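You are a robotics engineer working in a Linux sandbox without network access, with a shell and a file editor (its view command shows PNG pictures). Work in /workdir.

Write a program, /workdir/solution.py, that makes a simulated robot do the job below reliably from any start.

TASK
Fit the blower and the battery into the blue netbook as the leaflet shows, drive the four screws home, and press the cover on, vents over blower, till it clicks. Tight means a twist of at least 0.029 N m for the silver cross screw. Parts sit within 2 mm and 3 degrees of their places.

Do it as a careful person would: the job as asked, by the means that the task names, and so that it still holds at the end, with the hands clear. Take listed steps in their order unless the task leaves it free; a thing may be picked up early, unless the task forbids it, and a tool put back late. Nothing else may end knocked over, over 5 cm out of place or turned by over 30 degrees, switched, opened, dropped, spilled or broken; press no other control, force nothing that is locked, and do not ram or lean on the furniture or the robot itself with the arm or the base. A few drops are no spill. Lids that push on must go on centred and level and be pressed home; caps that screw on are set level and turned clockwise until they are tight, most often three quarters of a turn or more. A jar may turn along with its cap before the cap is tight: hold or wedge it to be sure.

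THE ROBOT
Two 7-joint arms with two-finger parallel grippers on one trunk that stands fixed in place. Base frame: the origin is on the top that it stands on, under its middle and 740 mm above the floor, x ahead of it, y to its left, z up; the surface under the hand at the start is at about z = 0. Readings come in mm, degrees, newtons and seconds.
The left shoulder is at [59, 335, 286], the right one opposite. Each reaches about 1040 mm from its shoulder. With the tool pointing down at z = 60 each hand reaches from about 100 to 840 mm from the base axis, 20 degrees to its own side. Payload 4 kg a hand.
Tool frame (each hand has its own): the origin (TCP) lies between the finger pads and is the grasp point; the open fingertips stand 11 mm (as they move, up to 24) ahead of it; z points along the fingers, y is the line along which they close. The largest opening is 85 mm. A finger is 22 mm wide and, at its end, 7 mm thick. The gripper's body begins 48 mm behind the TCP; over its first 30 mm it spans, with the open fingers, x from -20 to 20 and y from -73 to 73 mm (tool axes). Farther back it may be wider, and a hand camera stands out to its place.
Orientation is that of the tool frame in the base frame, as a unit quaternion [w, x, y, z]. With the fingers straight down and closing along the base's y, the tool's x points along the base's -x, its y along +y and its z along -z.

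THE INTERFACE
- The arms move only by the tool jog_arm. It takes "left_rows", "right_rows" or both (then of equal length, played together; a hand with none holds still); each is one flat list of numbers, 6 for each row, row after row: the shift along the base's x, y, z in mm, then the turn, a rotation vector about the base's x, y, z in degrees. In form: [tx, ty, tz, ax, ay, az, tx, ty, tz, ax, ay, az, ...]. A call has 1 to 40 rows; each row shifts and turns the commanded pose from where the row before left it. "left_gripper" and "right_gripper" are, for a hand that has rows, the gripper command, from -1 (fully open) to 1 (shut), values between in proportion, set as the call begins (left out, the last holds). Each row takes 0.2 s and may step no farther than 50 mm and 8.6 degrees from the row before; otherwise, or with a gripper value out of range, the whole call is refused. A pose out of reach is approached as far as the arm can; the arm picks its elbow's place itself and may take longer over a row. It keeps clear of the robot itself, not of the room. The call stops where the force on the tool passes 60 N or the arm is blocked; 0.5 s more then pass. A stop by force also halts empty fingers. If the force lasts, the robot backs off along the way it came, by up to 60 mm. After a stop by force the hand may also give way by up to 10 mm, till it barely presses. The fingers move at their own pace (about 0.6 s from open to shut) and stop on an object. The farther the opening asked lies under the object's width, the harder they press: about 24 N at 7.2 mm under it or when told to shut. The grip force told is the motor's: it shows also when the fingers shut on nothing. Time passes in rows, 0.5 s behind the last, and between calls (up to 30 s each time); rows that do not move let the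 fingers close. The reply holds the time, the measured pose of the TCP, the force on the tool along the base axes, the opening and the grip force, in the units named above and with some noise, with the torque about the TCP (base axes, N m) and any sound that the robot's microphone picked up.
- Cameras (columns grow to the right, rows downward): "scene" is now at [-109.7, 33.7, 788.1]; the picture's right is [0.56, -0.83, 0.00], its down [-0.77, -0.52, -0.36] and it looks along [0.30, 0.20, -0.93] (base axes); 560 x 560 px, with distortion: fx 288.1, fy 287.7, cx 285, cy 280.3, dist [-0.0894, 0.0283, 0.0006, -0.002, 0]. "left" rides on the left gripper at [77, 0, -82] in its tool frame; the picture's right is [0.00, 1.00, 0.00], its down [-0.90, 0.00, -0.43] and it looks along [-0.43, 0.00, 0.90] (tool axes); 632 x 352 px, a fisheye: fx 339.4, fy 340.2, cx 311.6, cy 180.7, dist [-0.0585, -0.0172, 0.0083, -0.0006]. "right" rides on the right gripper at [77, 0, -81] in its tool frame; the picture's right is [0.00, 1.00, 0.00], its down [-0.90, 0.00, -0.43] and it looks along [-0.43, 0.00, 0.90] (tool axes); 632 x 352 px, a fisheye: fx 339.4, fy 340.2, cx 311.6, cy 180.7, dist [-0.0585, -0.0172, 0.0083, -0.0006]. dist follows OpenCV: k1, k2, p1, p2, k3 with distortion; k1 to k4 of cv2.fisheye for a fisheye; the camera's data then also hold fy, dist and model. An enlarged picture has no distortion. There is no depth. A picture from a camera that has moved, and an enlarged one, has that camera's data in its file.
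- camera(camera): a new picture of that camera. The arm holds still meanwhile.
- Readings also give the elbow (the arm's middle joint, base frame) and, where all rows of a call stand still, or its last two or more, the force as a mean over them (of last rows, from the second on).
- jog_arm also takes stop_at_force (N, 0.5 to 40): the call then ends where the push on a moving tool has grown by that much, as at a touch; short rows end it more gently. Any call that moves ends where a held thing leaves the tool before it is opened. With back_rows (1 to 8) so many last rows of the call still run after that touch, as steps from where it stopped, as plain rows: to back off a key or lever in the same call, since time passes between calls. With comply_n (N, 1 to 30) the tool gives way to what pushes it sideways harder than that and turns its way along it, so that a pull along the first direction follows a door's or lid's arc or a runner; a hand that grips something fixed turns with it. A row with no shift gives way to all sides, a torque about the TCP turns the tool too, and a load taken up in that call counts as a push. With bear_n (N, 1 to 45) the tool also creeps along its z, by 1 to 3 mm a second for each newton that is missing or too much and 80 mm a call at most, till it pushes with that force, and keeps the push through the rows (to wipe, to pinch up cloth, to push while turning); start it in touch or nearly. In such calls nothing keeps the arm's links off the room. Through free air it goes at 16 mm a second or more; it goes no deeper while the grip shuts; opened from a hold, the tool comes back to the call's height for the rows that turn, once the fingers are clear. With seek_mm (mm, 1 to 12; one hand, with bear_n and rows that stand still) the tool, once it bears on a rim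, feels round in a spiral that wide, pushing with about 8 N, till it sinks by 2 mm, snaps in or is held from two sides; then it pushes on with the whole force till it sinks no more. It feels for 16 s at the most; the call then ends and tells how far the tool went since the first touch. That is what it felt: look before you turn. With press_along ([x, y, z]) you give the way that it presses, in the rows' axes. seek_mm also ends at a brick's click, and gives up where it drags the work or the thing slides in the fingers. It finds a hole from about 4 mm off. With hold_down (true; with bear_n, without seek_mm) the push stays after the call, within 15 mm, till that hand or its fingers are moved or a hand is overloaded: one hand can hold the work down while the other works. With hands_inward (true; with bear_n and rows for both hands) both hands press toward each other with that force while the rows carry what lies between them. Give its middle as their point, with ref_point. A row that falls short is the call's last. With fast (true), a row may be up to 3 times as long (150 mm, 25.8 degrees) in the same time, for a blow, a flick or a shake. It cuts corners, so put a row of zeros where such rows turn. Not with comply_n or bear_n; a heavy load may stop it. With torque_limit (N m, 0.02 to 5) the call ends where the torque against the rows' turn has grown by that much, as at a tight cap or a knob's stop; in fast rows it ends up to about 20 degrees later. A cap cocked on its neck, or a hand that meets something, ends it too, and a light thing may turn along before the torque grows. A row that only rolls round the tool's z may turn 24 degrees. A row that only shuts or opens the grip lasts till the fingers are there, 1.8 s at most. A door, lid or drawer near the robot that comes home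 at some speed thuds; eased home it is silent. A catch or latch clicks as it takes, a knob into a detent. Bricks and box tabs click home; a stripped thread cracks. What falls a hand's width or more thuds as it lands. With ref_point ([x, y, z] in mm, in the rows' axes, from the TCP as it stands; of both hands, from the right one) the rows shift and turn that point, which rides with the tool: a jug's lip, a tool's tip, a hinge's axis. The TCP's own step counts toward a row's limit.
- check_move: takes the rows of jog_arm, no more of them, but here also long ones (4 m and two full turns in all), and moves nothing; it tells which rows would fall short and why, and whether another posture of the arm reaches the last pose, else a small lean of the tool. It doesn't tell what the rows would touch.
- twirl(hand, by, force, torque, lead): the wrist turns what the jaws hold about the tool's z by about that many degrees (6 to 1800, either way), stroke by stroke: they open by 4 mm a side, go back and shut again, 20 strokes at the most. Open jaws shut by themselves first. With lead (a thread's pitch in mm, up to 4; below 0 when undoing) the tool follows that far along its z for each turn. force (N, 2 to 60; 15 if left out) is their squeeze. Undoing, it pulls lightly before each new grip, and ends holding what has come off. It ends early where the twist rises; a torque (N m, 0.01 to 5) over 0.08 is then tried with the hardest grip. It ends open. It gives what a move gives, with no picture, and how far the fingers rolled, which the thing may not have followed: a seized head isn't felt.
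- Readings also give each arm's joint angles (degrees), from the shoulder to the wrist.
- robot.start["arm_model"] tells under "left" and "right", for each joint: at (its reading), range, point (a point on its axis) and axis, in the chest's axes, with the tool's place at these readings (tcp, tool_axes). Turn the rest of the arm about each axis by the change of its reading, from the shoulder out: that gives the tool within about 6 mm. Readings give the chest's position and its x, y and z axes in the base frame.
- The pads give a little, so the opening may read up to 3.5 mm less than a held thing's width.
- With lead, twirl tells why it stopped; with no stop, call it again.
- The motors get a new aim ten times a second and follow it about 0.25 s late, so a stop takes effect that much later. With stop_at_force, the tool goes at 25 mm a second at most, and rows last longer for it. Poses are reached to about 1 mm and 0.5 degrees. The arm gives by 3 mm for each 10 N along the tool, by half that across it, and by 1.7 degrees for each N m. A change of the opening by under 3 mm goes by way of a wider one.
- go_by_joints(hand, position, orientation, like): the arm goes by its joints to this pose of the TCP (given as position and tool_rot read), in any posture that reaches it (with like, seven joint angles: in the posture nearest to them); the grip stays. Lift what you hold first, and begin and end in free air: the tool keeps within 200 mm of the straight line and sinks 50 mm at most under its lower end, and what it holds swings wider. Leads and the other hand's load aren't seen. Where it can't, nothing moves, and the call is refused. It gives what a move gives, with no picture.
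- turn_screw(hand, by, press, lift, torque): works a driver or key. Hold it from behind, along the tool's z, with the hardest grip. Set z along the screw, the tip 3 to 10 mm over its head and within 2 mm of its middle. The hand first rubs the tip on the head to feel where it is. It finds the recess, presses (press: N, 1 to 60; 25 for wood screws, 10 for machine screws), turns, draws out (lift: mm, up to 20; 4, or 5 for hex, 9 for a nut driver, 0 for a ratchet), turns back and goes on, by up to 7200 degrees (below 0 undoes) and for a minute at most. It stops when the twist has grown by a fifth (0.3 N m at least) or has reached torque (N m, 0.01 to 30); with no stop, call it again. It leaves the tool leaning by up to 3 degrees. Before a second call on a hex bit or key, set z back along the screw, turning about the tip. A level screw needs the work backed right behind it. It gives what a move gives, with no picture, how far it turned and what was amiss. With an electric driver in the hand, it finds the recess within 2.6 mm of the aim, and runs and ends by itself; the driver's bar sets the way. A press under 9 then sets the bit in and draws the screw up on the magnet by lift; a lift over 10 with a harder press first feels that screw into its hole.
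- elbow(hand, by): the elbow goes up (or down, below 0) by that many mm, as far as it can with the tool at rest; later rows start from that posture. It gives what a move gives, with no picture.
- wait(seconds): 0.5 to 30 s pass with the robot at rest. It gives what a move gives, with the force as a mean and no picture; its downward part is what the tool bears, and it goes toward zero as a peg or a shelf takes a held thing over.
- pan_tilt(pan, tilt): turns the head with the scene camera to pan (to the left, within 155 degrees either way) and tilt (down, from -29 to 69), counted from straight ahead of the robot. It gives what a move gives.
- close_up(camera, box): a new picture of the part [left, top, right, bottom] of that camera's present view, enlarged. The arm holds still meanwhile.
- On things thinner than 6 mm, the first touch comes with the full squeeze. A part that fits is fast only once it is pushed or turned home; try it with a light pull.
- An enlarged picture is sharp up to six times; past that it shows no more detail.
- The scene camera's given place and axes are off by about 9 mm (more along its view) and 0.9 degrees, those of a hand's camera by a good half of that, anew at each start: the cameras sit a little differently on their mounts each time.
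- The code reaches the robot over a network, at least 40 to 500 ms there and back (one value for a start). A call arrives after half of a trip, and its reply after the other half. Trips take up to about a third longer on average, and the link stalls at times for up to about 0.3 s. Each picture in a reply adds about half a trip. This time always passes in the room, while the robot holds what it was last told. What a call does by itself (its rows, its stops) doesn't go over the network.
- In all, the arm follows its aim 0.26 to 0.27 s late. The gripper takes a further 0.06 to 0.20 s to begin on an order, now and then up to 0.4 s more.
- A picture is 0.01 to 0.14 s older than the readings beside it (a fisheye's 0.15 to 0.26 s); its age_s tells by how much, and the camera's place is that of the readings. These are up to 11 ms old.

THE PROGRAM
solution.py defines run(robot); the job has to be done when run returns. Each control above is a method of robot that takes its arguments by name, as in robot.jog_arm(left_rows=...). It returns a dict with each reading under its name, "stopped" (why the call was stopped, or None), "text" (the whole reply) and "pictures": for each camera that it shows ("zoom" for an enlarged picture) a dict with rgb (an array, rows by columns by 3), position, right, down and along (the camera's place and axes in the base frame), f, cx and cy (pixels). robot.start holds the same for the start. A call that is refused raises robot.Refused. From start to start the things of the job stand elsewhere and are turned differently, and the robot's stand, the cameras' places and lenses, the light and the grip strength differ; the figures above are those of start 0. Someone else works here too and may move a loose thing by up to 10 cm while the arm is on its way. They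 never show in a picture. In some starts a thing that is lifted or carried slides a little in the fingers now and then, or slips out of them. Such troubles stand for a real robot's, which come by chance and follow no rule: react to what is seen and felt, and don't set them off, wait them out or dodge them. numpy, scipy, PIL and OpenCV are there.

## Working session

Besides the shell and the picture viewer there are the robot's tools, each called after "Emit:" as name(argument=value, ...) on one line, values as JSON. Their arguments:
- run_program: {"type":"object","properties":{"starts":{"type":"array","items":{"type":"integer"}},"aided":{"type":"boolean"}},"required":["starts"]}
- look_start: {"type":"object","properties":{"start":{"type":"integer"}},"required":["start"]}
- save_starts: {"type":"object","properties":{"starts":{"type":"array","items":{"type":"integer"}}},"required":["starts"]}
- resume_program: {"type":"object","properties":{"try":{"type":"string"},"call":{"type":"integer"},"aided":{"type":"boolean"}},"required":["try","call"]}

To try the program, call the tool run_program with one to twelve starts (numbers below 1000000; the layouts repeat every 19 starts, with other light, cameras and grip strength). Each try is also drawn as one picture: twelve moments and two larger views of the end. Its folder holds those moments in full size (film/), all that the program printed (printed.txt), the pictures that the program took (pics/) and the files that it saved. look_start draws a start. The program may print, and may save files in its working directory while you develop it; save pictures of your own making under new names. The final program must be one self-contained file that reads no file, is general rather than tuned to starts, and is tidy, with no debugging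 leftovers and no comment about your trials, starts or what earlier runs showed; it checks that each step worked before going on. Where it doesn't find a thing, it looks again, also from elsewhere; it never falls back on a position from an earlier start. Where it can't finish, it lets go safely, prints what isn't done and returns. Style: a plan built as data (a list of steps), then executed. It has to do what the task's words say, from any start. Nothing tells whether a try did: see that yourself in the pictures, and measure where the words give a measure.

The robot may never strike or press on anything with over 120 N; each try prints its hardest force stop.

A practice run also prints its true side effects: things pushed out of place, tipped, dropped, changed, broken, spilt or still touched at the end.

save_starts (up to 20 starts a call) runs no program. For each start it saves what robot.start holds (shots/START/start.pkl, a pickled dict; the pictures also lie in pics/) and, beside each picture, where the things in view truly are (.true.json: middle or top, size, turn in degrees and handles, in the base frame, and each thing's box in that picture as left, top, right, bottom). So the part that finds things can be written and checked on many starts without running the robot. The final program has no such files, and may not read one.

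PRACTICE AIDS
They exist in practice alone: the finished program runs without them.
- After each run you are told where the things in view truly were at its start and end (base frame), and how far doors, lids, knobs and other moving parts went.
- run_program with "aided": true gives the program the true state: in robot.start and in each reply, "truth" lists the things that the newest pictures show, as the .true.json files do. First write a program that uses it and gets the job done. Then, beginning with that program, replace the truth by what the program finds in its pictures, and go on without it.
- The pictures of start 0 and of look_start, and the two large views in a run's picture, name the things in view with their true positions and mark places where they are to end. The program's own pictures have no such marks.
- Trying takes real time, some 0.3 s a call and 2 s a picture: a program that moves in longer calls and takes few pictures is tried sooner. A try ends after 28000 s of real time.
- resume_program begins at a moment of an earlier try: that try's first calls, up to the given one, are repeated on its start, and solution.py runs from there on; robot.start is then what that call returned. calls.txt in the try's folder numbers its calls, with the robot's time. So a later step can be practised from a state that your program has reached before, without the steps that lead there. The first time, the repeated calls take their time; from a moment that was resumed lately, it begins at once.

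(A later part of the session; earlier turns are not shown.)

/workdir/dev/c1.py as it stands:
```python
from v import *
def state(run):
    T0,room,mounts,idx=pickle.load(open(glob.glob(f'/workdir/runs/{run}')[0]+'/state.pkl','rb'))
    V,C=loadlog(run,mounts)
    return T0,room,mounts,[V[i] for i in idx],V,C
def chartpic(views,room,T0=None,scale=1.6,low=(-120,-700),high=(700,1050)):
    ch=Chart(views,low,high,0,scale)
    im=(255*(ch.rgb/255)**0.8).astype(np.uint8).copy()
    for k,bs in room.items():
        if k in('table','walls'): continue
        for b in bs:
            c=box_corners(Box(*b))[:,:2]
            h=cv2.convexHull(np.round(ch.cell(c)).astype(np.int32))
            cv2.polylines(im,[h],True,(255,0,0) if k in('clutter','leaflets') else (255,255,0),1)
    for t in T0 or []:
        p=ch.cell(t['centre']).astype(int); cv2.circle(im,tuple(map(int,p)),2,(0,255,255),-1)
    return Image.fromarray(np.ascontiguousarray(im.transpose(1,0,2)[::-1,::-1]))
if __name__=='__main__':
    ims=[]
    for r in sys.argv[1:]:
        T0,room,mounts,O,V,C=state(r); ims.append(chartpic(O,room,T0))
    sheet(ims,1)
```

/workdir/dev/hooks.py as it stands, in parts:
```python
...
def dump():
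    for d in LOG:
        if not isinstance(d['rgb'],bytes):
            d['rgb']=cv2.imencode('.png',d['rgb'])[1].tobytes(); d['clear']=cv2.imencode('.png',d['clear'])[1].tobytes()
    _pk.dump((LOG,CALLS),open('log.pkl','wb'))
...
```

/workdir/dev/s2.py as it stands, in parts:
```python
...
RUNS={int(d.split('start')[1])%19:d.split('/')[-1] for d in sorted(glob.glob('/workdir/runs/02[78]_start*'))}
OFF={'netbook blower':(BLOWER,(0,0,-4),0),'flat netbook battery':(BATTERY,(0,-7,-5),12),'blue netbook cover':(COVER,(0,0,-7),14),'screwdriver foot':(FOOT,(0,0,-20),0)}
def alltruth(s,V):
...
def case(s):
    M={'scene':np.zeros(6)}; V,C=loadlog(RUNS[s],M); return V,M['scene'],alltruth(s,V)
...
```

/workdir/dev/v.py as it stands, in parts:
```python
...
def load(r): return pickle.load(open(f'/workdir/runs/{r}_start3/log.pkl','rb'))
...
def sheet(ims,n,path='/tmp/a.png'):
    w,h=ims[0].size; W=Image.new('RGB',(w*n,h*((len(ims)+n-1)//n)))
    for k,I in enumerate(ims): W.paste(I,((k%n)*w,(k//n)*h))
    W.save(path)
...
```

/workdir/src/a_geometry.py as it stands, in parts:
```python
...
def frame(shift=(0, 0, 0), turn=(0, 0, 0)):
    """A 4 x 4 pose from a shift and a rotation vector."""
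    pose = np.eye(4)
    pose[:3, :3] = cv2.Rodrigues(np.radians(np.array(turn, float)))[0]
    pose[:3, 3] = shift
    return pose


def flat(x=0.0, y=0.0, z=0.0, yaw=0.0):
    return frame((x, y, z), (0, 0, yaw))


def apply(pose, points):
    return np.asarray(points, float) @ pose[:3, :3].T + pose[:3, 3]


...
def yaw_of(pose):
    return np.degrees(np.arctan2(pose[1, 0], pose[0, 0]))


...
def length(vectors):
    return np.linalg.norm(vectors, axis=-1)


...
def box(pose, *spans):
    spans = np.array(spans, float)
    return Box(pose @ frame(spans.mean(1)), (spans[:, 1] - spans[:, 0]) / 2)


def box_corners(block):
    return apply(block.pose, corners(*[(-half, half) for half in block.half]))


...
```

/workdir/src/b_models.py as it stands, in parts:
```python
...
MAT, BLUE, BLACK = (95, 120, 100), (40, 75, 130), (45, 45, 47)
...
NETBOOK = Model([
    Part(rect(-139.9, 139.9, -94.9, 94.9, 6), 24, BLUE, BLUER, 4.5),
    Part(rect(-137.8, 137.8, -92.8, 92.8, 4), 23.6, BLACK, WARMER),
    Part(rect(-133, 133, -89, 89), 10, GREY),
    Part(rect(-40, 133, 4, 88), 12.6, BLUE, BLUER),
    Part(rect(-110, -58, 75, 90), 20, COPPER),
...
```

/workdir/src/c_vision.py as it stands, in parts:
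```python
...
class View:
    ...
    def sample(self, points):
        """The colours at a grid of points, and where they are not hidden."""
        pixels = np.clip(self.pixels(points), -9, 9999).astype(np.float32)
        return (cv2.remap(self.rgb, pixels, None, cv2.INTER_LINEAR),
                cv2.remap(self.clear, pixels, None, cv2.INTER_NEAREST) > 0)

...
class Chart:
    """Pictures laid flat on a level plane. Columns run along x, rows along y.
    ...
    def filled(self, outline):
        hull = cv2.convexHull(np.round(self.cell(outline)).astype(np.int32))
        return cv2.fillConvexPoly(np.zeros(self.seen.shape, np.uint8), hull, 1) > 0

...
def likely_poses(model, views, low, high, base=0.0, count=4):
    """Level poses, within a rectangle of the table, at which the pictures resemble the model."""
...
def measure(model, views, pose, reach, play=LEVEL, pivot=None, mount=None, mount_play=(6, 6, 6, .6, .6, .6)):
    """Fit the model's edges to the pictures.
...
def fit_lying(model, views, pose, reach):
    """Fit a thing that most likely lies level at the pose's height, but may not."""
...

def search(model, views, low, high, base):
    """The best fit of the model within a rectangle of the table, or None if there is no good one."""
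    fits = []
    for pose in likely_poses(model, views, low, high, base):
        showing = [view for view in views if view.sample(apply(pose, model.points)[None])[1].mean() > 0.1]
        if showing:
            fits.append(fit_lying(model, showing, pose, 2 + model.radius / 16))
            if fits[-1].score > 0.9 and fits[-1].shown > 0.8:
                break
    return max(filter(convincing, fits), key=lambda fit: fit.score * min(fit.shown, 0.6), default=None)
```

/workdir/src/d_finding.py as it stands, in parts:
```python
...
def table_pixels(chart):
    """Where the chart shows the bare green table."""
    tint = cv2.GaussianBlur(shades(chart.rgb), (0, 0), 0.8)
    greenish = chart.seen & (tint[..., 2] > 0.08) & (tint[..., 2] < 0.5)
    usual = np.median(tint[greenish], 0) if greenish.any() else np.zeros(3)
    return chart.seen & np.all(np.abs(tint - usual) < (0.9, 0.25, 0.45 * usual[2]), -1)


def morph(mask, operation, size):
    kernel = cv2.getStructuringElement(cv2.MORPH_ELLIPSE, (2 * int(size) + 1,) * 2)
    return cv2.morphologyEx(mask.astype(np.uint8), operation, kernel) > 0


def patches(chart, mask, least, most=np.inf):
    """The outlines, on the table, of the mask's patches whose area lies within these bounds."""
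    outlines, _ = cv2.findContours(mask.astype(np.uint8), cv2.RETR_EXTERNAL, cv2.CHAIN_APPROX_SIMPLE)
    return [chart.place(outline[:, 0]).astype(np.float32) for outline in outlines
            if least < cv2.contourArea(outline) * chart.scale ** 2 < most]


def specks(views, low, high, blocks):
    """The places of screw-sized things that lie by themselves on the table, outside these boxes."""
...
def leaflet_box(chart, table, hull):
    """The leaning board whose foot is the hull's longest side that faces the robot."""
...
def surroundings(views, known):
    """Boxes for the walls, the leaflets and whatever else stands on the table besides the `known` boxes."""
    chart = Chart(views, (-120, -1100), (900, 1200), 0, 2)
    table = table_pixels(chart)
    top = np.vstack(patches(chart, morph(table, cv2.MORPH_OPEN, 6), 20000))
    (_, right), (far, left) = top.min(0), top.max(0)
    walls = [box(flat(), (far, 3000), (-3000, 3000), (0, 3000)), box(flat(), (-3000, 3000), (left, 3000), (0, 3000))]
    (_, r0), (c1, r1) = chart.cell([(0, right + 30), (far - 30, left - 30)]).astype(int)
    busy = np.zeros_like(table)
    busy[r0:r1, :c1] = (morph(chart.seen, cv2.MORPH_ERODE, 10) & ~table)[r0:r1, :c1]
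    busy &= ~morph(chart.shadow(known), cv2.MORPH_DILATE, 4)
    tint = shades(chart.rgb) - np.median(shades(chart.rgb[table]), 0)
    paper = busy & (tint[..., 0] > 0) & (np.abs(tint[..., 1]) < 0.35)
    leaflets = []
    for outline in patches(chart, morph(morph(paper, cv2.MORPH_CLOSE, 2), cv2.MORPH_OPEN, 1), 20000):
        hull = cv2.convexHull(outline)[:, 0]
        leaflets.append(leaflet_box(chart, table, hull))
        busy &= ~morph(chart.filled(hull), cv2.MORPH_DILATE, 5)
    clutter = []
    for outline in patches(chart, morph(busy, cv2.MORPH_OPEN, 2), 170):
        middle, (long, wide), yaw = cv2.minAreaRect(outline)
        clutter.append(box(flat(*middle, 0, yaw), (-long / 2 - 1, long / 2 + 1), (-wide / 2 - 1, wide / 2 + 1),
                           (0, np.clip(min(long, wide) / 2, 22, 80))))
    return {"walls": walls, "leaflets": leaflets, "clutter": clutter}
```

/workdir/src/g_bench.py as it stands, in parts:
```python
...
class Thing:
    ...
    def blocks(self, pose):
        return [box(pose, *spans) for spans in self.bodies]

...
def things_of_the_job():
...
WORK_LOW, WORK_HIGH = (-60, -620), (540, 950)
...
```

```bash
cd /workdir/dev; grep -l "torque_limit" e*.py; for f in e9 e10 e11 e12 e13; do echo "## $f"; cat $f.py; done; for r in 014 015 016 017 018; do echo "#### $r"; head -c 2500 ../runs/${r}_start3/printed.txt; done
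```

```text
## e9
def run(robot):
    b=B(robot); kins(b)
    def sc():
        b.pic('scene',[200,200,400,400]); print('   S',[(t['centre'],t['tilt']) for t in b.truth if 'cross screw' in t['name'] and t['centre'][1]>-60])
    h='left'
    C=np.array([371,415,25.]); RC=rotv([0,0,71])
    views(b,h,C,[(0,25,400),(71,25,400),(-30,0,400)],1.3,'cover')
    views(b,h,C+RC@[-100,60,0],[(0,25,220),(60,-10,220)],2,'cover')
    views(b,h,C+RC@[100,-60,0],[(0,25,220),(-20,-20,220)],2,'cover')
    go(b,h,[350,450,300],down(0))
    b.save()
    h='right'
    N=np.array([235,50,0.]); RN=rotv([0,0,-90])
    go(b,h,[300,-150,230],down(60))
    C=np.array([315,-371,0.]); RC=rotv([0,0,19])
    R=down(109); G=C+RC@[0,17.5,2.5+tip(50)]
    go(b,h,G+[0,0,150],R); grip(b,h,62); b.move(h,G+[0,0,20],R); fine(b,h,G,R)
    grip(b,h,0); b.move(h,G+[0,0,170],R)
    R=down(0); Q=N+RN@[-85,44+17.5,10+2.5+tip(50)]
    go(b,h,Q+[0,0,160],R); b.move(h,Q+[0,0,25],R); fine(b,h,Q+[0,0,12],R)
    touch(b,h,20,4); tr(b,'blower'); bear(b,h,10); zoom(b,h,2.5,'bear',(312,230)); tr(b,'blower')
    grip(b,h,58); b.move(h,Q+[0,0,140],R); zoom(b,h,2.5,'after',(312,130)); tr(b,'blower')
    C=np.array([242,-154,0.]); RC=rotv([0,0,-2])
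    R=down(-2); G=C+RC@[0,-7,12.7+tip(52)]
    go(b,h,G+[0,0,130],R); grip(b,h,66); b.move(h,G+[0,0,20],R); fine(b,h,G,R)
    grip(b,h,0); b.move(h,G+[0,0,60],R)
    R=down(-90); Q=N+RN@[0,-50,10+0.7+tip(52)]
    b.move(h,Q+[0,0,60],R); fine(b,h,Q+[0,0,18],R)
    touch(b,h,22,4); bear(b,h,10); grip(b,h,60); b.move(h,Q+[0,0,80],R); zoom(b,h,1.2,'after'); tr(b,'battery')
    for S,H,yaw in (([100,-46],[218,110],0),([78,-205],[218,-10],0),([206,-261],[175,-57],0),([10,-190],[175,157],0)):
        if S[0]==10: h='left'; go(b,'right',[300,-300,300],down(0)); yaw=-90
        R=down(yaw); G=np.array([S[0],S[1],8.3+tip(7)])
        if S[0]==78: R=down(-90); 
        if not go(b,h,G+[0,0,100],R): continue
        grip(b,h,20); b.move(h,G+[0,0,20],R); fine(b,h,G,R)
        grip(b,h,0); b.move(h,G+[0,0,100],R); zoom(b,h,6,'held',(312,245))
        R=down(0); Q=np.array([H[0]-0.5,H[1]+0.5,51.])
        go(b,h,Q+[0,0,80],R); b.move(h,Q+[0,0,25],R); fine(b,h,Q+[0,0,3],R); zoom(b,h,6,'hover',(312,245))
        touch(b,h,12,2,0.4); grip(b,h,16); b.move(h,Q+[0,0,100],R); sc()
    go(b,'left',[350,450,300],down(0))
    h='right'
    D=np.array([322,-265,0.]); R=down(60); G=D+[0,0,134-8]
    go(b,h,G+[0,0,90],R); grip(b,h,45); b.move(h,G+[0,0,30],R); fine(b,h,G,R); grip(b,h,0)
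    b.move(h,G+[0,0,80],R,step=15); sc()
    R=down(-30)
    go(b,h,[260,0,230],R)
    for H in ([218,110],[218,-10],[175,-57],[175,157]):
      go(b,h,[H[0],H[1],190],R); fine(b,h,[H[0]-.5,H[1]+.5,120+33],R); zoom(b,h,6,'hover',(312,150)); sc()
      if any(np.linalg.norm(np.array(t['centre'][:2])-H)<2 for t in b.truth if t['name']=='silver cross screw'):
        for i in range(4):
          t=b.r['t']
          r=b.do('turn_screw',hand=h,by=3600,press=10,lift=4,torque=0.06)
          print('turn',round(r['t']-t),r[h+'_position'],r[h+'_tool_rot'],r[h+'_contact_force'],r[h+'_joint angles'],extra(r),r['stopped'])
          zoom(b,h,6,'turn',(312,150)); sc()
          if r['stopped']: break
      p,_=b.pose(h); b.move(h,p+[0,0,40])
    b.save()
## e10
def run(robot):
    b=B(robot); b.K={h:Kin(AM[h],np.array(CH)) for h in('left','right')}
    def sc():
        zoom(b,h,6,'turn',(312,160)); print('   S',b.r[h+'_position'],[(t['centre'],t['yaw'],t['tilt']) for t in b.truth if 'cross screw' in t['name'] and t['centre'][1]>-60])
    h='right'
    D=np.array([322,-265,0.]); R=down(60); G=D+[0,0,112]
    b.move(h,G+[0,0,30],R); fine(b,h,G,R); grip(b,h,0)
    b.move(h,G+[0,0,80],R,step=15)
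    R=down(-30)
    go(b,h,[260,0,230],R)
    H=[217.3,110.4]
    go(b,h,[H[0],H[1],190],R); fine(b,h,[H[0],H[1],106+33],R); sc()
    for i in range(4):
          t=b.r['t']
          r=b.do('turn_screw',hand=h,by=3600,press=10,lift=4,torque=0.06)
          print('turn',round(r['t']-t),r[h+'_position'],r[h+'_tool_rot'],r[h+'_contact_force'],r[h+'_joint angles'],extra(r),r['stopped'])
          sc()
          if r['stopped']:
            p,_=b.pose(h); b.move(h,p+[0,0,8]); fine(b,h,[H[0],H[1],p[2]+9],R); sc()
    b.save()
## e11
def goq(b,h,p,R,like):
    q,ok,_=b.K[h].solve(np.array(p,float),R,[like]); t=b.r['t']
    b.do('go_by_joints',hand=h,position=[float(x) for x in p],orientation=quat(R),like=[float(x) for x in q[0]])
    print('goq',ok,np.round(q[0]),b.r[h+'_joint angles'],b.r[h+'_elbow'],round(b.r['t']-t,1),b.r[h+'_opening'],extra(b.r))
def run(robot):
    b=B(robot); b.K={h:Kin(AM[h],np.array(CH)) for h in('left','right')}
    def sc():
        zoom(b,h,6,'turn',(312,160)); print('   S',b.r[h+'_position'],[(t['centre'],t['yaw'],t['tilt']) for t in b.truth if 'cross screw' in t['name'] and t['centre'][1]>-60])
    h='right'
    D=np.array([322,-265,0.]); R=down(-23); G=D+[0,0,112]
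    goq(b,h,G+[0,0,100],R,[15,4,0,126,0,50,143])
    b.move(h,G+[0,0,30],R); fine(b,h,G,R); grip(b,h,0)
    b.move(h,G+[0,0,80],R,step=15)
    R=down(-90)
    H=[217.3,110.4]
    goq(b,h,[H[0],H[1],190],R,[70,28,0,92,0,60,20])
    fine(b,h,[H[0],H[1],106+33],R); sc()
    for i in range(2):
          t=b.r['t']
          r=b.do('turn_screw',hand=h,by=3600,press=10,lift=4,torque=0.06)
          print('turn',round(r['t']-t),r[h+'_position'],r[h+'_tool_rot'],r[h+'_contact_force'],r[h+'_joint angles'],extra(r),r['stopped'])
          sc()
          if r['stopped']:
            p,_=b.pose(h); b.move(h,p+[0,0,8]); goq(b,h,[H[0]+1.2,H[1],p[2]+9],R,[70,28,0,92,0,60,20]); sc()
    b.save()
## e12
def run(robot):
    b=B(robot); b.K={h:Kin(AM[h],np.array(CH)) for h in('left','right')}
    def sc():
        zoom(b,h,6,'turn',(312,160)); print('   S',b.r[h+'_position'],[(t['centre'],t['yaw'],t['tilt'],t['foot_top_z']) for t in b.truth if 'cross screw' in t['name'] and t['centre'][1]>-60])
    h='right'
    b.do('wait',seconds=0.5)
    n=0
    for i in range(7):
          t=b.r['t']
          r=b.do('turn_screw',hand=h,by=3600,press=10,lift=4,torque=0.05)
          print('turn',round(r['t']-t),r[h+'_position'],r[h+'_tool_rot'],r[h+'_contact_force'],r[h+'_torque'],r[h+'_joint angles'],extra(r),r['stopped'])
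          sc()
          if r['stopped']: n+=1
          if n==3: break
    b.save()
## e13
def run(robot):
    b=B(robot); b.K={h:Kin(AM[h],np.array(CH)) for h in('left','right')}
    def sc():
        zoom(b,h,6,'turn',(312,160)); print('   S',b.r[h+'_position'],[(t['centre'],t['yaw'],t['tilt'],t['foot_top_z']) for t in b.truth if 'cross screw' in t['name'] and t['centre'][1]>-60])
    h='right'
    b.do('wait',seconds=0.5); sc()
    for T in (0.03,0.03,0.04,0.05,0.06,0.08,0.1,0.13,0.16,0.2,0.3):
          t=b.r['t']
          r=b.do('turn_screw',hand=h,by=200,press=10 if T<0.1 else 20,lift=4,torque=T)
          print('turn',T,round(r['t']-t),r[h+'_position'],r[h+'_joint angles'][6],extra(r)[1:])
          sc()
    b.save()
#### 014
move right [ 322. -265.  142.] err [0.3 0.9 1.5] [-0.06  0.1  -0.25] q [-114.8, -22.0, -110.2, 130.0, -29.2, 46.0, -95.8] 
fine [ 322. -265.  112.] err [-0.2 -0.2  0. ] [-0.  -0.2 -0.3] 
grip 0 21.9 43.1 [0.1, 0.1, 0.7]
move right [ 322. -265.  192.] err [0.3 0.1 1.3] [-0.06  0.1   0.26] q [-103.7, -15.7, -101.0, 124.5, -19.1, 54.2, -105.9] 
go right [260   0 230] err [ 0.2  0.5 -0.3] [-0.1  0.  -0.1] q [ -92.  -19. -137.  103.  -15.   64.  110.] dq 2.7 dt 11.9 
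go right [217. 110. 190.] err [-0.4 -0.2 -0.2] [-0.1  0.1 -0.2] q [ -89.  -32. -143.   92.  -21.   64.  101.] dq 0.8 dt 1.5 
fine [217.3 110.4 139. ] err [ 0.2  0.5 -0.2] [-0.1  0.   0.3] 
   S [217.5, 110.9, 138.8] [([217.0, 110.0, 21.0], 154.0, 0), ([217.0, 111.0, 97.0], 155.0, 0)]
turn 36 [225.1, 110.9, 136.7] [-0.006, 0.637, 0.771, 0.012] [0.1, 0.2, 0.6] [-75.0, -47.3, -113.6, 96.6, -47.8, 67.3, 75.0] ['the right forearm leant on something, up to 70 N', 'hardest press of base, trunk or arm so far: 69 N', 'stops so far: 2, the hardest at 60 N', 'stopped: the arm was blocked; the commanded pose is now the measured one', 'turned: 0.0'] the arm was blocked; the commanded pose is now the measured one
   S [225.1, 110.9, 136.7] [([217.0, 110.0, 21.0], 112.0, 0), ([225.0, 112.0, 95.0], 102.0, 1)]
move right [225.1 110.9 144.7] err [-1.6  0.4 -1.2] [-0.16 -0.02  0.32] q [-74.6, -46.9, -113.1, 96.1, -47.1, 68.1, 74.6] 
fine [217.3 110.4 145.7] err [ 0.  -0.3  0.7] [-0.1  0.1 -0.1] 
   S [217.3, 110.1, 146.4] [([217.0, 110.0, 21.0], 112.0, 0), ([217.0, 110.0, 104.0], 151.0, 0)]
turn 20 [220.5, 112.5, 139.9] [-0.017, 0.876, 0.483, 0.007] [0.6, 0.1, 0.1] [-74.7, -47.0, -113.3, 96.6, -48.3, 67.9, 31.9] ['the right forearm leant on something, up to 61 N', 'hardest press of base, trunk or arm so far: 69 N', 'stops so far: 2, the hardest at 60 N', 'turned: 0.0', 'stopped: the bit has found no recess'] the bit has found no recess
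   S [220.5, 112.5, 139.9] [([217.0, 110.0, 21.0], 104.0, 0), ([220.0, 114.0, 98.0], 59.0, 2)]
move right [220.5 112.5 147.9] err [-0.3 -0.3 -0.3] [-0.2  -0.11  0.15] q [-74.4, -46.5, -112.7, 96.0, -47.5, 68.9, 31.4] 
fine [217.3 110.4 148.9] err [0.2 0.2 0.1] [ 0.1  0.2 -0.1] 
   S [217.5, 110.6, 149.0] [([217.0, 110.0, 21.0], 104.0, 0), ([217.0, 111.0, 107.0], 150.0, 0)]
turn 63 [217.3, 110.1, 130.2] [-0.002, -0.064, 0.998, 0.002] [0.0, -1.3, 0.6] [-90.4, -36.2, -145.2, 96.8, -24.8, 54.7, 141.9] ['hardest press of base, trunk or arm so far: 69 N', 'stops so far: 2, the hardest at 60 #### 015
goq [ True] [ 14.   2.   1. 124.  -0.  54. 166.] [12.6, 2.0, -1.0, 124.0, 0.0, 53.9, 166.5] [77.8, -332.8, 704.3] 14.8
move right [ 322. -265.  142.] err [0.1 0.3 1. ] [0.   0.   0.11] q [12.5, 10.5, -1.4, 131.4, 0.4, 38.2, 166.0] 
fine [ 322. -265.  112.] err [-0.4 -0.6  0. ] [0.  0.1 0. ] 
grip 0 22.7 43.3 [-0.5, -0.2, 0.6]
move right [ 322. -265.  192.] err [0.5 0.6 1. ] [0. 0. 0.] q [1.9, 4.6, -12.6, 125.7, 1.3, 49.8, 164.6] 
goq [ True] [70. 28. -0. 92.  0. 60. 20.] [68.0, 27.2, -1.3, 93.4, 0.6, 59.3, 22.7] [138.1, -152.4, 659.8] 7.7
1 1.2 [226.4, 103.5, 191.8] [44.9, 32.4, -37.2, 92.2, 21.3, 62.5, 52.5] [221.9, -177.0, 642.1] [-0.01, -0.02, -0.01] None
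1 1.2 [226.9, 102.8, 191.9] [29.8, 47.0, -71.5, 91.8, 45.8, 74.9, 79.8] [324.4, -185.2, 575.0] [-0.02, 0.03, -0.01] None
1 1.4 [226.5, 102.4, 191.5] [28.3, 61.8, -91.9, 91.6, 61.6, 90.9, 115.3] [390.1, -164.5, 492.4] [0.01, -0.02, -0.03] None
-1 1.2 [226.0, 102.9, 191.4] [33.1, 41.7, -61.6, 91.7, 38.1, 70.1, 85.7] [296.1, -187.2, 604.1] [-0.01, 0.03, 0.01] None
-1 1.3 [226.2, 102.6, 191.4] [51.2, 29.8, -26.5, 92.8, 14.5, 60.5, 58.1] [192.9, -174.7, 650.0] [0.01, 0.01, 0.02] None
-1 1.2 [226.0, 102.7, 190.5] [75.3, 27.0, 9.5, 94.0, -5.0, 59.0, 27.5] [114.6, -147.4, 659.6] [0.0, 0.03, 0.01] None
-1 1.3 [225.8, 102.2, 191.4] [98.9, 32.0, 46.5, 94.8, -25.5, 64.0, -1.7] [33.6, -107.2, 641.1] [0.02, 0.01, 0.03] None
-1 1.3 [225.0, 102.9, 190.7] [111.5, 44.5, 74.8, 95.0, -44.0, 75.5, -33.0] [-41.1, -46.9, 583.9] [-0.01, 0.02, 0.01] None
-1 1.6 [225.8, 102.4, 191.2] [111.4, 44.8, 75.4, 94.9, -44.4, 76.2, -80.7] [-39.7, -44.4, 583.0] [-0.01, -0.03, 0.0] None
1 1.3 [225.7, 102.9, 191.7] [95.7, 30.8, 40.9, 94.3, -21.8, 63.1, -52.9] [44.5, -110.2, 645.7] [0.01, -0.03, -0.02] None
1 1.3 [226.3, 103.0, 191.5] [72.1, 27.0, 4.5, 93.6, -2.1, 59.3, -23.0] [126.0, -149.7, 658.5] [0.03, 0.01, -0.03] None
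1 1.2 [226.6, 103.2, 191.7] [48.0, 31.0, -32.2, 92.6, 18.5, 61.5, 6.8] [206.8, -175.9, 648.0] [0.04, 0.01, 0.01] None
goq [ True] [70. 28. -0. 92.  0. 60. 20.] [69.4, 27.8, -1.0, 92.6, 0.4, 59.5, 19.4] [134.9, -150.1, 658.6] 2.4
fine [217.3 110.4 139. ] err [-0.3 -0.2 -0.1] [-0.   0.2 -0. ] 
   S [217.0, 110.2, 138.9] [([217.0, 110.0, 21.0], 156.0, 0), ([213.0, 76.0, 30.0], 47.0, 90)]
turn 0 [217.0, 110.2, 139.1] [-0.001, 0.707, 0.707, 0.0] [0.6, -0.2, -0.1] [65.9, 32.0, -6.4, 96.6, 4.2, 51.6, 16.1] ['stops so far: 1, the hardest at 60 N', 'turned: 0.0', 'stopped: shut, and nothing is held'] shut, and nothing is held
   S#### 016
goq [ True] [ 14.   2.   1. 124.  -0.  54. 166.] [3.0, 2.5, -10.9, 123.6, 0.6, 53.9, 165.6] [79.8, -335.8, 704.3] 14.8 44.8 ['stops so far: 1, the hardest at 60 N']
move right [ 322. -265.  142.] err [-1.   0.6  1.7] [0.   0.34 0.34] q [4.1, 10.8, -11.2, 131.0, 3.3, 38.7, 162.7] 
fine [ 322. -265.  112.] err [ 0.3  0.2 -0.1] [-0.2  0.  -0.1] 
grip 0 22.7 43.3 [-0.4, -0.2, 0.7]
move right [ 322. -265.  192.] err [-0.3  0.4  0.5] [0.23 0.   0.  ] q [-6.7, 5.0, -21.5, 125.7, 2.1, 49.6, 163.8] 
goq [ True] [70. 28. -0. 92.  0. 60. 20.] [45.3, 20.8, -7.8, 102.7, 1.3, 56.8, 64.8] [168.3, -229.9, 679.4] 5.5 0.2 ['stops so far: 1, the hardest at 60 N', 'stopped (right hand): the held thing left the tool; the commanded pose is now the measured one']
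fine [217.3 110.4 139. ] err [0.  0.2 0.3] [ 0.  0. -0.] 
   S [217.3, 110.6, 139.3] [([217.0, 110.0, 21.0], 154.0, 0)]
turn 0 [217.3, 110.4, 139.2] [-0.001, 0.707, 0.707, 0.001] [0.5, 0.3, -0.2] [74.5, 31.6, 6.5, 96.9, -4.4, 51.7, 23.9] ['stops so far: 1, the hardest at 60 N', 'turned: 0.0', 'stopped: shut, and nothing is held'] shut, and nothing is held
   S [217.3, 110.4, 139.2] [([217.0, 110.0, 21.0], 154.0, 0)]
move right [217.3 110.4 147.2] err [ 0.5 -0.2  0.6] [0. 0. 0.] q [74.4, 30.9, 6.5, 96.3, -4.3, 53.0, 23.8] 
goq [ True] [70. 31. -0. 96.  0. 53. 20.] [69.9, 31.0, -0.1, 96.0, 0.0, 52.9, 20.1] [140.0, -127.8, 645.8] 1.2 0.2 ['stops so far: 1, the hardest at 60 N']
   S [219.0, 110.8, 147.7] [([217.0, 110.0, 21.0], 154.0, 0)]
turn 0 [218.8, 110.7, 147.6] [-0.001, 0.707, 0.707, 0.001] [0.4, -0.4, -1.2] [69.9, 31.0, -0.1, 96.0, 0.0, 52.9, 20.1] ['stops so far: 1, the hardest at 60 N', 'turned: 0.0', 'stopped: shut, and nothing is held'] shut, and nothing is held
   S [218.8, 110.7, 147.6] [([217.0, 110.0, 21.0], 154.0, 0)]
move right [218.8 110.7 155.6] err [-0.3 -0.7  0.5] [0. 0. 0.] q [69.9, 30.3, -0.2, 95.5, 0.0, 54.2, 20.0] 
goq [ True] [70. 30. -0. 95.  0. 54. 20.] [69.9, 30.3, -0.2, 95.4, 0.0, 54.2, 20.0] [137.3, -130.6, 647.2] 0.9 0.2 ['stops so far: 1, the hardest at 60 N']
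   S [218.5, 110.0, 156.0] [([217.0, 110.0, 21.0], 154.0, 0)]
#### 017
goq [ True] [ 14.   2.   1. 124.  -0.  54. 143.] [2.1, 2.7, -12.3, 123.4, 1.0, 54.2, 141.8] [81.8, -335.8, 704.3] 13.7 44.8 ['stops so far: 1, the hardest at 60 N']
move right [ 322. -265.  142.] err [ 0.3 -0.2  1.6] [ 0.31 -0.18  0.16] q [2.7, 10.8, -12.1, 131.2, 3.1, 38.1, 140.1] 
fine [ 322. -265.  112.] err [-0.6 -0.1 -0.4] [-0.2  0.3  0.2] 
grip 0 21.1 43.3 [-0.3, -0.3, 0.4]
move right [ 322. -265.  192.] err [-0.3  0.6  1.7] [ 0.25  0.07 -0.32] q [-2.8, 4.6, -17.3, 125.6, 1.5, 49.9, 141.3] 
goq [ True] [70. 28. -0. 92.  0. 60. 20.] [68.3, 27.8, -2.7, 92.5, 1.2, 59.6, 18.9] [138.4, -150.1, 659.0] 7.1 21.1 ['stops so far: 1, the hardest at 60 N']
fine [217.3 110.4 139. ] err [-0.2 -0.2  0.3] [-0.2  0.1  0.2] 
   S [217.1, 110.2, 139.3] [([217.0, 110.0, 21.0], 154.0, 0), ([217.0, 109.0, 94.0], -179.0, 0)]
turn 59 [216.4, 109.1, 137.3] [0.0, -0.643, 0.766, -0.002] [0.6, -0.8, -0.2] [71.3, 31.8, 1.4, 97.0, -0.6, 51.4, -169.8] ['stops so far: 1, the hardest at 60 N', 'turned: 576.0'] None
   S [216.4, 109.1, 137.3] [([217.0, 111.0, 19.0], 168.0, 0), ([217.0, 110.0, 91.0], -10.0, 1)]
turn 48 [215.8, 109.6, 135.4] [0.001, 0.72, -0.694, 0.003] [-0.6, -0.3, -0.6] [61.9, 33.0, -12.9, 96.5, 9.1, 51.8, -166.4] ['stops so far: 1, the hardest at 60 N', 'turned: 818.0'] None
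   S [215.8, 109.6, 135.4] [([217.0, 111.0, 18.0], 91.0, 0), ([216.0, 110.0, 90.0], 2.0, 1)]
#### 018
turn 43 [217.3, 109.9, 125.4] [-0.005, 0.945, 0.326, 0.002] [0.1, -0.3, 0.8] [0.04, -0.02, -0.02] [40.9, 42.0, -47.6, 97.1, 36.2, 56.7, -63.4] ['stops so far: 1, the hardest at 60 N', 'turned: 680.0', 'stopped: the twist has grown'] the twist has grown
   S [217.3, 109.9, 125.4] [([217.0, 111.0, 16.0], 135.0, 0, [10.0, 22.0]), ([217.0, 110.0, 83.0], 128.0, 1, [19.0, 148.0])]
turn 8 [216.8, 110.8, 125.6] [0.001, 0.966, 0.258, 0.003] [0.3, 0.1, 0.7] [0.03, -0.02, -0.03] [43.3, 41.1, -44.2, 96.5, 33.8, 56.5, -69.9] ['stops so far: 1, the hardest at 60 N', 'turned: 0.0', 'stopped: the twist has grown'] the twist has grown
   S [216.8, 110.8, 125.6] [([217.0, 111.0, 16.0], 124.0, 0, [10.0, 22.0]), ([216.0, 110.0, 83.0], 120.0, 0, [19.0, 148.0])]
turn 8 [216.9, 111.0, 125.6] [0.002, 0.982, 0.187, 0.002] [-1.0, -0.3, 0.7] [-0.02, 0.05, 0.03] [45.1, 40.0, -40.8, 96.4, 31.1, 55.6, -76.0] ['stops so far: 1, the hardest at 60 N', 'turned: 0.0', 'stopped: the twist has grown'] the twist has grown
   S [216.9, 111.0, 125.6] [([217.0, 111.0, 16.0], 113.0, 0, [10.0, 22.0]), ([216.0, 111.0, 83.0], 111.0, 0, [19.0, 148.0])]
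```

```bash
cd /workdir/dev; cat e14.py; head -c 3500 ../runs/020_start3/printed.txt; sed -n 1,60p lm.py | head -70
```

```text
def run(robot):
    b=B(robot); b.K={h:Kin(AM[h],np.array(CH)) for h in('left','right')}
    def sc():
        zoom(b,h,6,'turn',(312,160)); return [(t['centre'][2],t['yaw']) for t in b.truth if 'cross screw' in t['name'] and t['centre'][1]>-60]
    h='right'
    r=b.do('wait',seconds=3); print(r['right_torque'],r['right_contact_force'],sc())
    bear(b,h,10)
    for i in range(34):
        a=-1 if i<14 else -10
        r=b.do('jog_arm',right_rows=[0,0,0,0,0,a/2]*2+[0]*6*10)
        print(r['right_position'],r['right_joint angles'][6],r['right_torque'],r['right_contact_force'],sc(),extra(r)[1:])
    b.save()
[0.0, -0.02, -0.01] [0.0, 0.2, 0.7] [(16.0, 134.0), (83.0, 128.0)]
bear 10 [216.0, 110.5, 125.2] [-0.4, -2.3, 7.7] [-0.19, 0.01, -0.03] 21.3 ['stops so far: 1, the hardest at 60 N']
[216.1, 110.1, 125.2] -67.5 [-0.21, 0.04, 0.01] [-1.4, -1.5, 9.9] [(16.0, 134.0), (83.0, 127.0)] []
[215.9, 110.6, 125.3] -68.1 [-0.18, 0.07, 0.03] [-1.2, -1.1, 10.3] [(16.0, 134.0), (83.0, 126.0)] []
[216.2, 110.6, 125.3] -68.9 [-0.19, 0.1, 0.01] [-0.4, -2.1, 8.5] [(16.0, 133.0), (83.0, 125.0)] []
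[216.3, 110.4, 125.3] -69.6 [-0.22, 0.1, 0.02] [-1.0, -1.7, 10.5] [(16.0, 132.0), (83.0, 124.0)] []
[216.3, 110.3, 125.3] -70.5 [-0.04, -0.03, -0.01] [0.5, -0.4, 8.3] [(16.0, 131.0), (83.0, 123.0)] []
[216.0, 110.4, 125.3] -71.3 [-0.15, -0.02, 0.0] [-0.3, -1.2, 8.1] [(16.0, 130.0), (83.0, 122.0)] []
[216.0, 110.8, 125.3] -72.3 [-0.15, 0.08, 0.04] [-0.4, -1.4, 10.5] [(16.0, 129.0), (83.0, 121.0)] []
[216.1, 110.8, 125.3] -73.1 [-0.17, 0.06, -0.01] [-0.1, -2.3, 11.0] [(16.0, 128.0), (83.0, 120.0)] []
[216.1, 110.6, 125.3] -73.9 [0.03, 0.02, 0.03] [-1.1, -0.3, 8.0] [(16.0, 127.0), (83.0, 119.0)] []
[216.2, 110.3, 125.3] -74.7 [-0.06, 0.07, 0.03] [-1.3, -1.3, 7.8] [(16.0, 126.0), (83.0, 118.0)] []
[216.4, 110.2, 125.3] -75.2 [-0.07, 0.06, 0.03] [-1.2, -0.8, 7.9] [(16.0, 126.0), (83.0, 117.0)] []
[216.3, 110.7, 125.3] -76.1 [-0.16, 0.06, 0.04] [-0.5, -2.0, 7.7] [(16.0, 124.0), (83.0, 116.0)] []
[216.3, 110.5, 125.3] -77.2 [-0.16, 0.08, 0.01] [-0.1, -0.7, 8.5] [(16.0, 123.0), (83.0, 115.0)] []
[216.4, 110.4, 125.3] -77.8 [-0.02, 0.06, 0.05] [-0.9, 0.0, 8.9] [(16.0, 123.0), (83.0, 114.0)] []
[216.6, 110.2, 125.3] -85.6 [-0.08, 0.02, 0.02] [-0.3, -0.4, 9.6] [(16.0, 113.0), (83.0, 104.0)] []
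[216.4, 110.7, 125.3] -94.8 [-0.08, -0.01, 0.06] [0.3, -1.1, 8.9] [(16.0, 102.0), (83.0, 94.0)] []
[215.8, 110.4, 125.3] -102.8 [-0.01, 0.0, 0.1] [-0.4, -1.2, 10.0] [(16.0, 93.0), (83.0, 85.0)] []
[216.5, 110.5, 125.5] -110.6 [-0.06, 0.03, 0.13] [-0.7, -0.7, 7.2] [(16.0, 83.0), (83.0, 74.0)] []
[216.4, 111.0, 125.5] -118.4 [-0.1, 0.05, 0.18] [-0.6, -1.0, 7.3] [(16.0, 73.0), (83.0, 65.0)] []
[216.3, 110.9, 125.5] -127.5 [-0.1, 0.07, 0.16] [-0.9, -0.2, 9.9] [(16.0, 63.0), (83.0, 55.0)] []
[216.7, 110.8, 125.5] -135.3 [-0.1, 0.0, 0.27] [-1.1, -0.9, 8.6] [(16.0, 53.0), (83.0, 45.0)] []
[216.4, 110.9, 125.5] -143.3 [-0.05, -0.07, 0.37] [0.6, -0.6, 8.4] [(16.0, 44.0), (83.0, 35.0)] []
[216.5, 111.6, 125.4] -151.3 [-0.07, 0.01, 0.27] [-0.7, -0.5, 7.2] [(16.0, 34.0), (83.0, 25.0)] []
[216.4, 111.3, 125.4] -159.9 [-0.05, -0.11, 0.43] [2.2, 0.2, 7.0] [(16.0, 24.0), (83.0, 16.0)] []
[216.2, 111.5, 125.4] -163.4 [-0.06, -0.06, 0.6] [0.1, -1.4, 7.5] [(16.0, 15.0), (83.0, 6.0)] []
[217.0, 111.5, 125.4] -166.6 [-0.07, -0.03, 0.39] [-0.4, -0.4, 9.6] [(16.0, 5.0), (83.0, -4.0)] []
[217.1, 111.9, 125.3] -170.2 [-0.04, 0.02, 0.4] [0.2, 0.6, 6.8] [(16.0, -4.0), (83.0, -13.0)] []
[216.9, 111.6, 125.3] -174.2 [-0.04, -0.08, 0.37] [0.2, -0.6, 7.2] [(16.0, -14.0), (83.0, -23.0)] []
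[217.2, 111.7, 125.3] -175.0 [0.03, 0.02, 0.35] [-0.8, -1.1, 7.4] [(16.0, -23.0), (83.0, -32.0)] []
[217.6, 112.2, 125.3] -174.5 [-0.09, 0.0, 0.46] [-0.6, -0.6, 11.1] [(16.0, -31.0), (83.0, -39.0)] []
[217.2, 111.7, 125.4] -175.4 [0.01, -0.08, 0.44] [1.6, 0.0, 8.9] [(16.0, -33.0), (83.0, -42.0)] []
[217.6, 111.6, 125.4] -174.7 [-0.02, -0.08, 0.67] [-0.2, -0.2, 10.1] [(16.0, -33.0), (83.0, -42.0)] []
[217.6, 111.6, 125.4] -174.8 [-0.01, -0.08, 0.59] [0.4, -0.8, 10.8] [(16.0, -33.0), (83.0, -42.0)] []
[217.6, 111.6, 125.4] -174.9 [-0import pickle,sys,numpy as np,cv2
from PIL import Image,ImageDraw
L=pickle.load(open(f'../runs/{sys.argv[1]}/log.pkl','rb'))
size=int(sys.argv[2]); n=int(sys.argv[3]); idx=[int(x) for x in sys.argv[4:]] or range(len(L))
W=Image.new('RGB',(size*n,size*((len(idx)+n-1)//n)))
for k,i in enumerate(idx):
    im=Image.fromarray((255*(L[i]['rgb']/255.)**0.75).astype(np.uint8)); im.thumbnail((size,size),Image.LANCZOS); ImageDraw.Draw(im).text((2,2),f"{i} {L[i]['tag']}",fill=(255,255,0)); W.paste(im,((k%n)*size,(k//n)*size))
W.save('/tmp/a.png')
```

```bash
cd /workdir; python3 - <<'EOF'
import re
p='src/c_vision.py'; s=open(p).read()
old=s[s.index('def search(model'):]
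new='''def search(model, views, low, high, base):
    """The best fit of the model within a rectangle of the table, or None. Each camera is asked by itself."""
    fits = []
    for _, own in itertools.groupby(views, lambda view: id(view.mount)):
        own = list(own)
        for pose in likely_poses(model, own, low, high, base):
            showing = [view for view in own if view.sample(apply(pose, model.points)[None])[1].mean() > 0.1]
            if showing:
                fits.append(fit_lying(model, showing, pose, 2 + model.radius / 16))
                if fits[-1].score > 0.85 and fits[-1].shown > 0.7:
                    return fits[-1]
    return max(filter(convincing, fits), key=lambda fit: fit.score * min(fit.shown, 0.6), default=None)
'''
s=s.replace(old,new); open(p,'w').write(s)
p='src/d_finding.py'; s=open(p).read()
s=s.replace('''def morph(mask''','''def balanced(views):
    """One camera's views, with their colours scaled so that the table looks as it does to the others."""
    views = list(filter(None, views))
    chart = Chart(views, (-80, -700), (600, 750), 0, 5)
    gain = MAT / np.median(chart.rgb[table_pixels(chart)], 0)
    for view in views:
        view.rgb *= gain
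    return views


def morph(mask''')
s=s.replace('''    top = np.vstack(patches(chart, morph(table, cv2.MORPH_OPEN, 6), 20000))
    (_, right), (far, left) = top.min(0), top.max(0)
''','''    top = np.vstack([patch for patch in patches(chart, morph(table, cv2.MORPH_OPEN, 6), 20000) if patch[:, 0].min() < 400])
    far, right, left = top[top[:, 1] > -200, 0].max(), top[:, 1].min(), top[:, 1].max()
''')
s=s.replace('''        hull = cv2.convexHull(outline)[:, 0]
        leaflets.append(leaflet_box(chart, table, hull))
        busy &= ~morph(chart.filled(hull), cv2.MORPH_DILATE, 5)
''','''        hull = cv2.convexHull(outline)[:, 0]
        if hull[:, 0].min() > 200:
            leaflets.append(leaflet_box(chart, table, hull))
            busy &= ~morph(chart.filled(hull), cv2.MORPH_DILATE, 5)
''')
open(p,'w').write(s)
EOF
cd dev; cat > c4.py <<'EOF'
from c1 import *
import s2
S=pickle.load(open('s2.pkl','rb'))
def known_of(P):
    T={t.name:t for t in things_of_the_job()}
    k=[]
    for name,n in (('blue netbook','netbook'),('netbook blower','blower'),('flat netbook battery','battery'),('blue netbook cover','cover'),('screwdriver foot','foot')):
        if P.get(name) is not None: k+=T[n].blocks(P[name])
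    k+=T['screwdriver'].blocks(flat(*P['screwdriver foot'][:2,3],6))
    k.append(box(P['blue netbook'], (-165, 165), (-115, 115), (0, 3)))
    return k
ims=[]
for s in map(int,sys.argv[1:]):
    V,m,T=s2.case(s); V=balanced(V); r0=surroundings(V,[]); m[:]=S[s]['mount']; k=known_of(S[s]); room=surroundings(V,k)
    sp=specks(V,WORK_LOW,WORK_HIGH,k+room['clutter'])
    room['k']=k+[box(flat(*p),(-4,4),(-4,4),(0,1)) for p in sp]
    tr=[t['centre'][:2] for t in T if t['name']=='silver cross screw']
    print(s,len(r0['leaflets']),[int(box_corners(w)[:,i].min()) for i,w in enumerate(room['walls'])],[(np.round(box_corners(b)[:,0].min()),round(yaw_of(b.pose))) for b in room['leaflets']],'specks',len(sp),'found',[int(min([99]+[length(np.subtract(t,p)) for p in sp])) for t in tr])
    ims.append(chartpic(V,room,T,scale=3,low=(-100,-800),high=(740,1000)))
sheet(ims,3)
EOF
python3 c4.py 0 1 2 3 4 5 6 7 8 9 10 11 12 13 14 16 17 18
```

```text
Traceback (most recent call last):
  File "/workdir/dev/c4.py", line 3, in <module>
    S=pickle.load(open('s2.pkl','rb'))
                  ~~~~^^^^^^^^^^^^^^^
FileNotFoundError: [Errno 2] No such file or directory: 's2.pkl'
```

```bash
cd /workdir/dev; cat > s3.py <<'EOF'
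from v import *
from s2 import case,OFF
from multiprocessing import Pool
def one(s):
    cv2.setNumThreads(1)
    V,mount,T=case(s); lo,hi=WORK_LOW,WORK_HIGH
    nb=[t for t in T if t['name']=='blue netbook']; N=flat(*(nb[0]['centre'][:2] if nb else (235,450)),0,-90)
    f=search(NETBOOK,V,lo,hi,0); c=V[0].carrier
    mount[:3]+=(N-f.pose)[:3,3]@c[:3,:3]
    g=measure(NETBOOK,V,N,6,np.zeros(6),mount=mount); R={'mount':mount.copy(),'blue netbook':N}
    for name,(model,off,base) in OFF.items():
        t=[t for t in T if t['name']==name][0]; R[name]=flat(*t['centre'],t['yaw'])@frame(off)
    return R
if __name__=='__main__':
    with Pool(2) as p: pickle.dump(dict(enumerate(p.map(one,range(19)))),open('s2.pkl','wb'))
EOF
OMP_NUM_THREADS=1 python3 s3.py && python3 c4.py 0 1 2 3 4 5 6 7 8 9 10 11 12 13 14 15 16 17 18
```

```text
0 3 [720, 750] [(np.float64(450.0), -1), (np.float64(353.0), 0)] specks 4 found [1, 0, 0, 0]
1 2 [720, 800] [(np.float64(419.0), 2), (np.float64(358.0), 32)] specks 3 found [1, 78, 1, 1]
2 2 [670, 800] [(np.float64(362.0), -3), (np.float64(303.0), 0)] specks 4 found [1, 0, 1, 1]
3 2 [670, 600] [(np.float64(362.0), 10), (np.float64(303.0), 0)] specks 4 found [0, 0, 1, 0]
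4 2 [670, 900] [(np.float64(398.0), 2), (np.float64(303.0), 0)] specks 4 found [99, 1, 72, 0]
5 2 [670, 700] [(np.float64(390.0), 2), (np.float64(303.0), 0)] specks 3 found [0, 0, 1, 38]
6 2 [670, 850] [(np.float64(382.0), -1), (np.float64(308.0), 32)] specks 4 found [1, 0, 1, 0]
7 2 [720, 850] [(np.float64(408.0), -3), (np.float64(357.0), 28)] specks 6 found [1, 0, 0, 1]
8 2 [720, 850] [(np.float64(405.0), -11), (np.float64(357.0), 28)] specks 6 found [1, 1, 0, 1]
9 2 [720, 550] [(np.float64(403.0), -2), (np.float64(353.0), 0)] specks 3 found [1, 1, 99, 1]
10 3 [720, 750] [(np.float64(438.0), -6), (np.float64(353.0), 0)] specks 3 found [0, 0, 99, 0]
11 2 [670, 750] [(np.float64(341.0), 4), (np.float64(303.0), 0)] specks 5 found [0, 1, 0, 0]
12 2 [720, 750] [(np.float64(402.0), 6), (np.float64(353.0), 0)] specks 4 found [0, 0, 1, 1]
13 2 [670, 502] [(np.float64(369.0), 0), (np.float64(302.0), 1)] specks 3 found [1, 99, 75, 1]
14 3 [720, 750] [(np.float64(414.0), 6), (np.float64(353.0), 0)] specks 4 found [1, 0, 1, 2]
15 2 [670, 1000] [(np.float64(378.0), 3), (np.float64(306.0), 22)] specks 7 found [0, 0, 0, 1]
16 2 [670, 900] [(np.float64(375.0), 7), (np.float64(303.0), 0)] specks 5 found [0, 0, 0, 51]
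17 2 [720, 800] [(np.float64(403.0), 2), (np.float64(358.0), 31)] specks 4 found [1, 0, 0, 0]
18 2 [670, 900] [(np.float64(361.0), -9), (np.float64(307.0), 28)] specks 5 found [0, 0, 0, 1]
```

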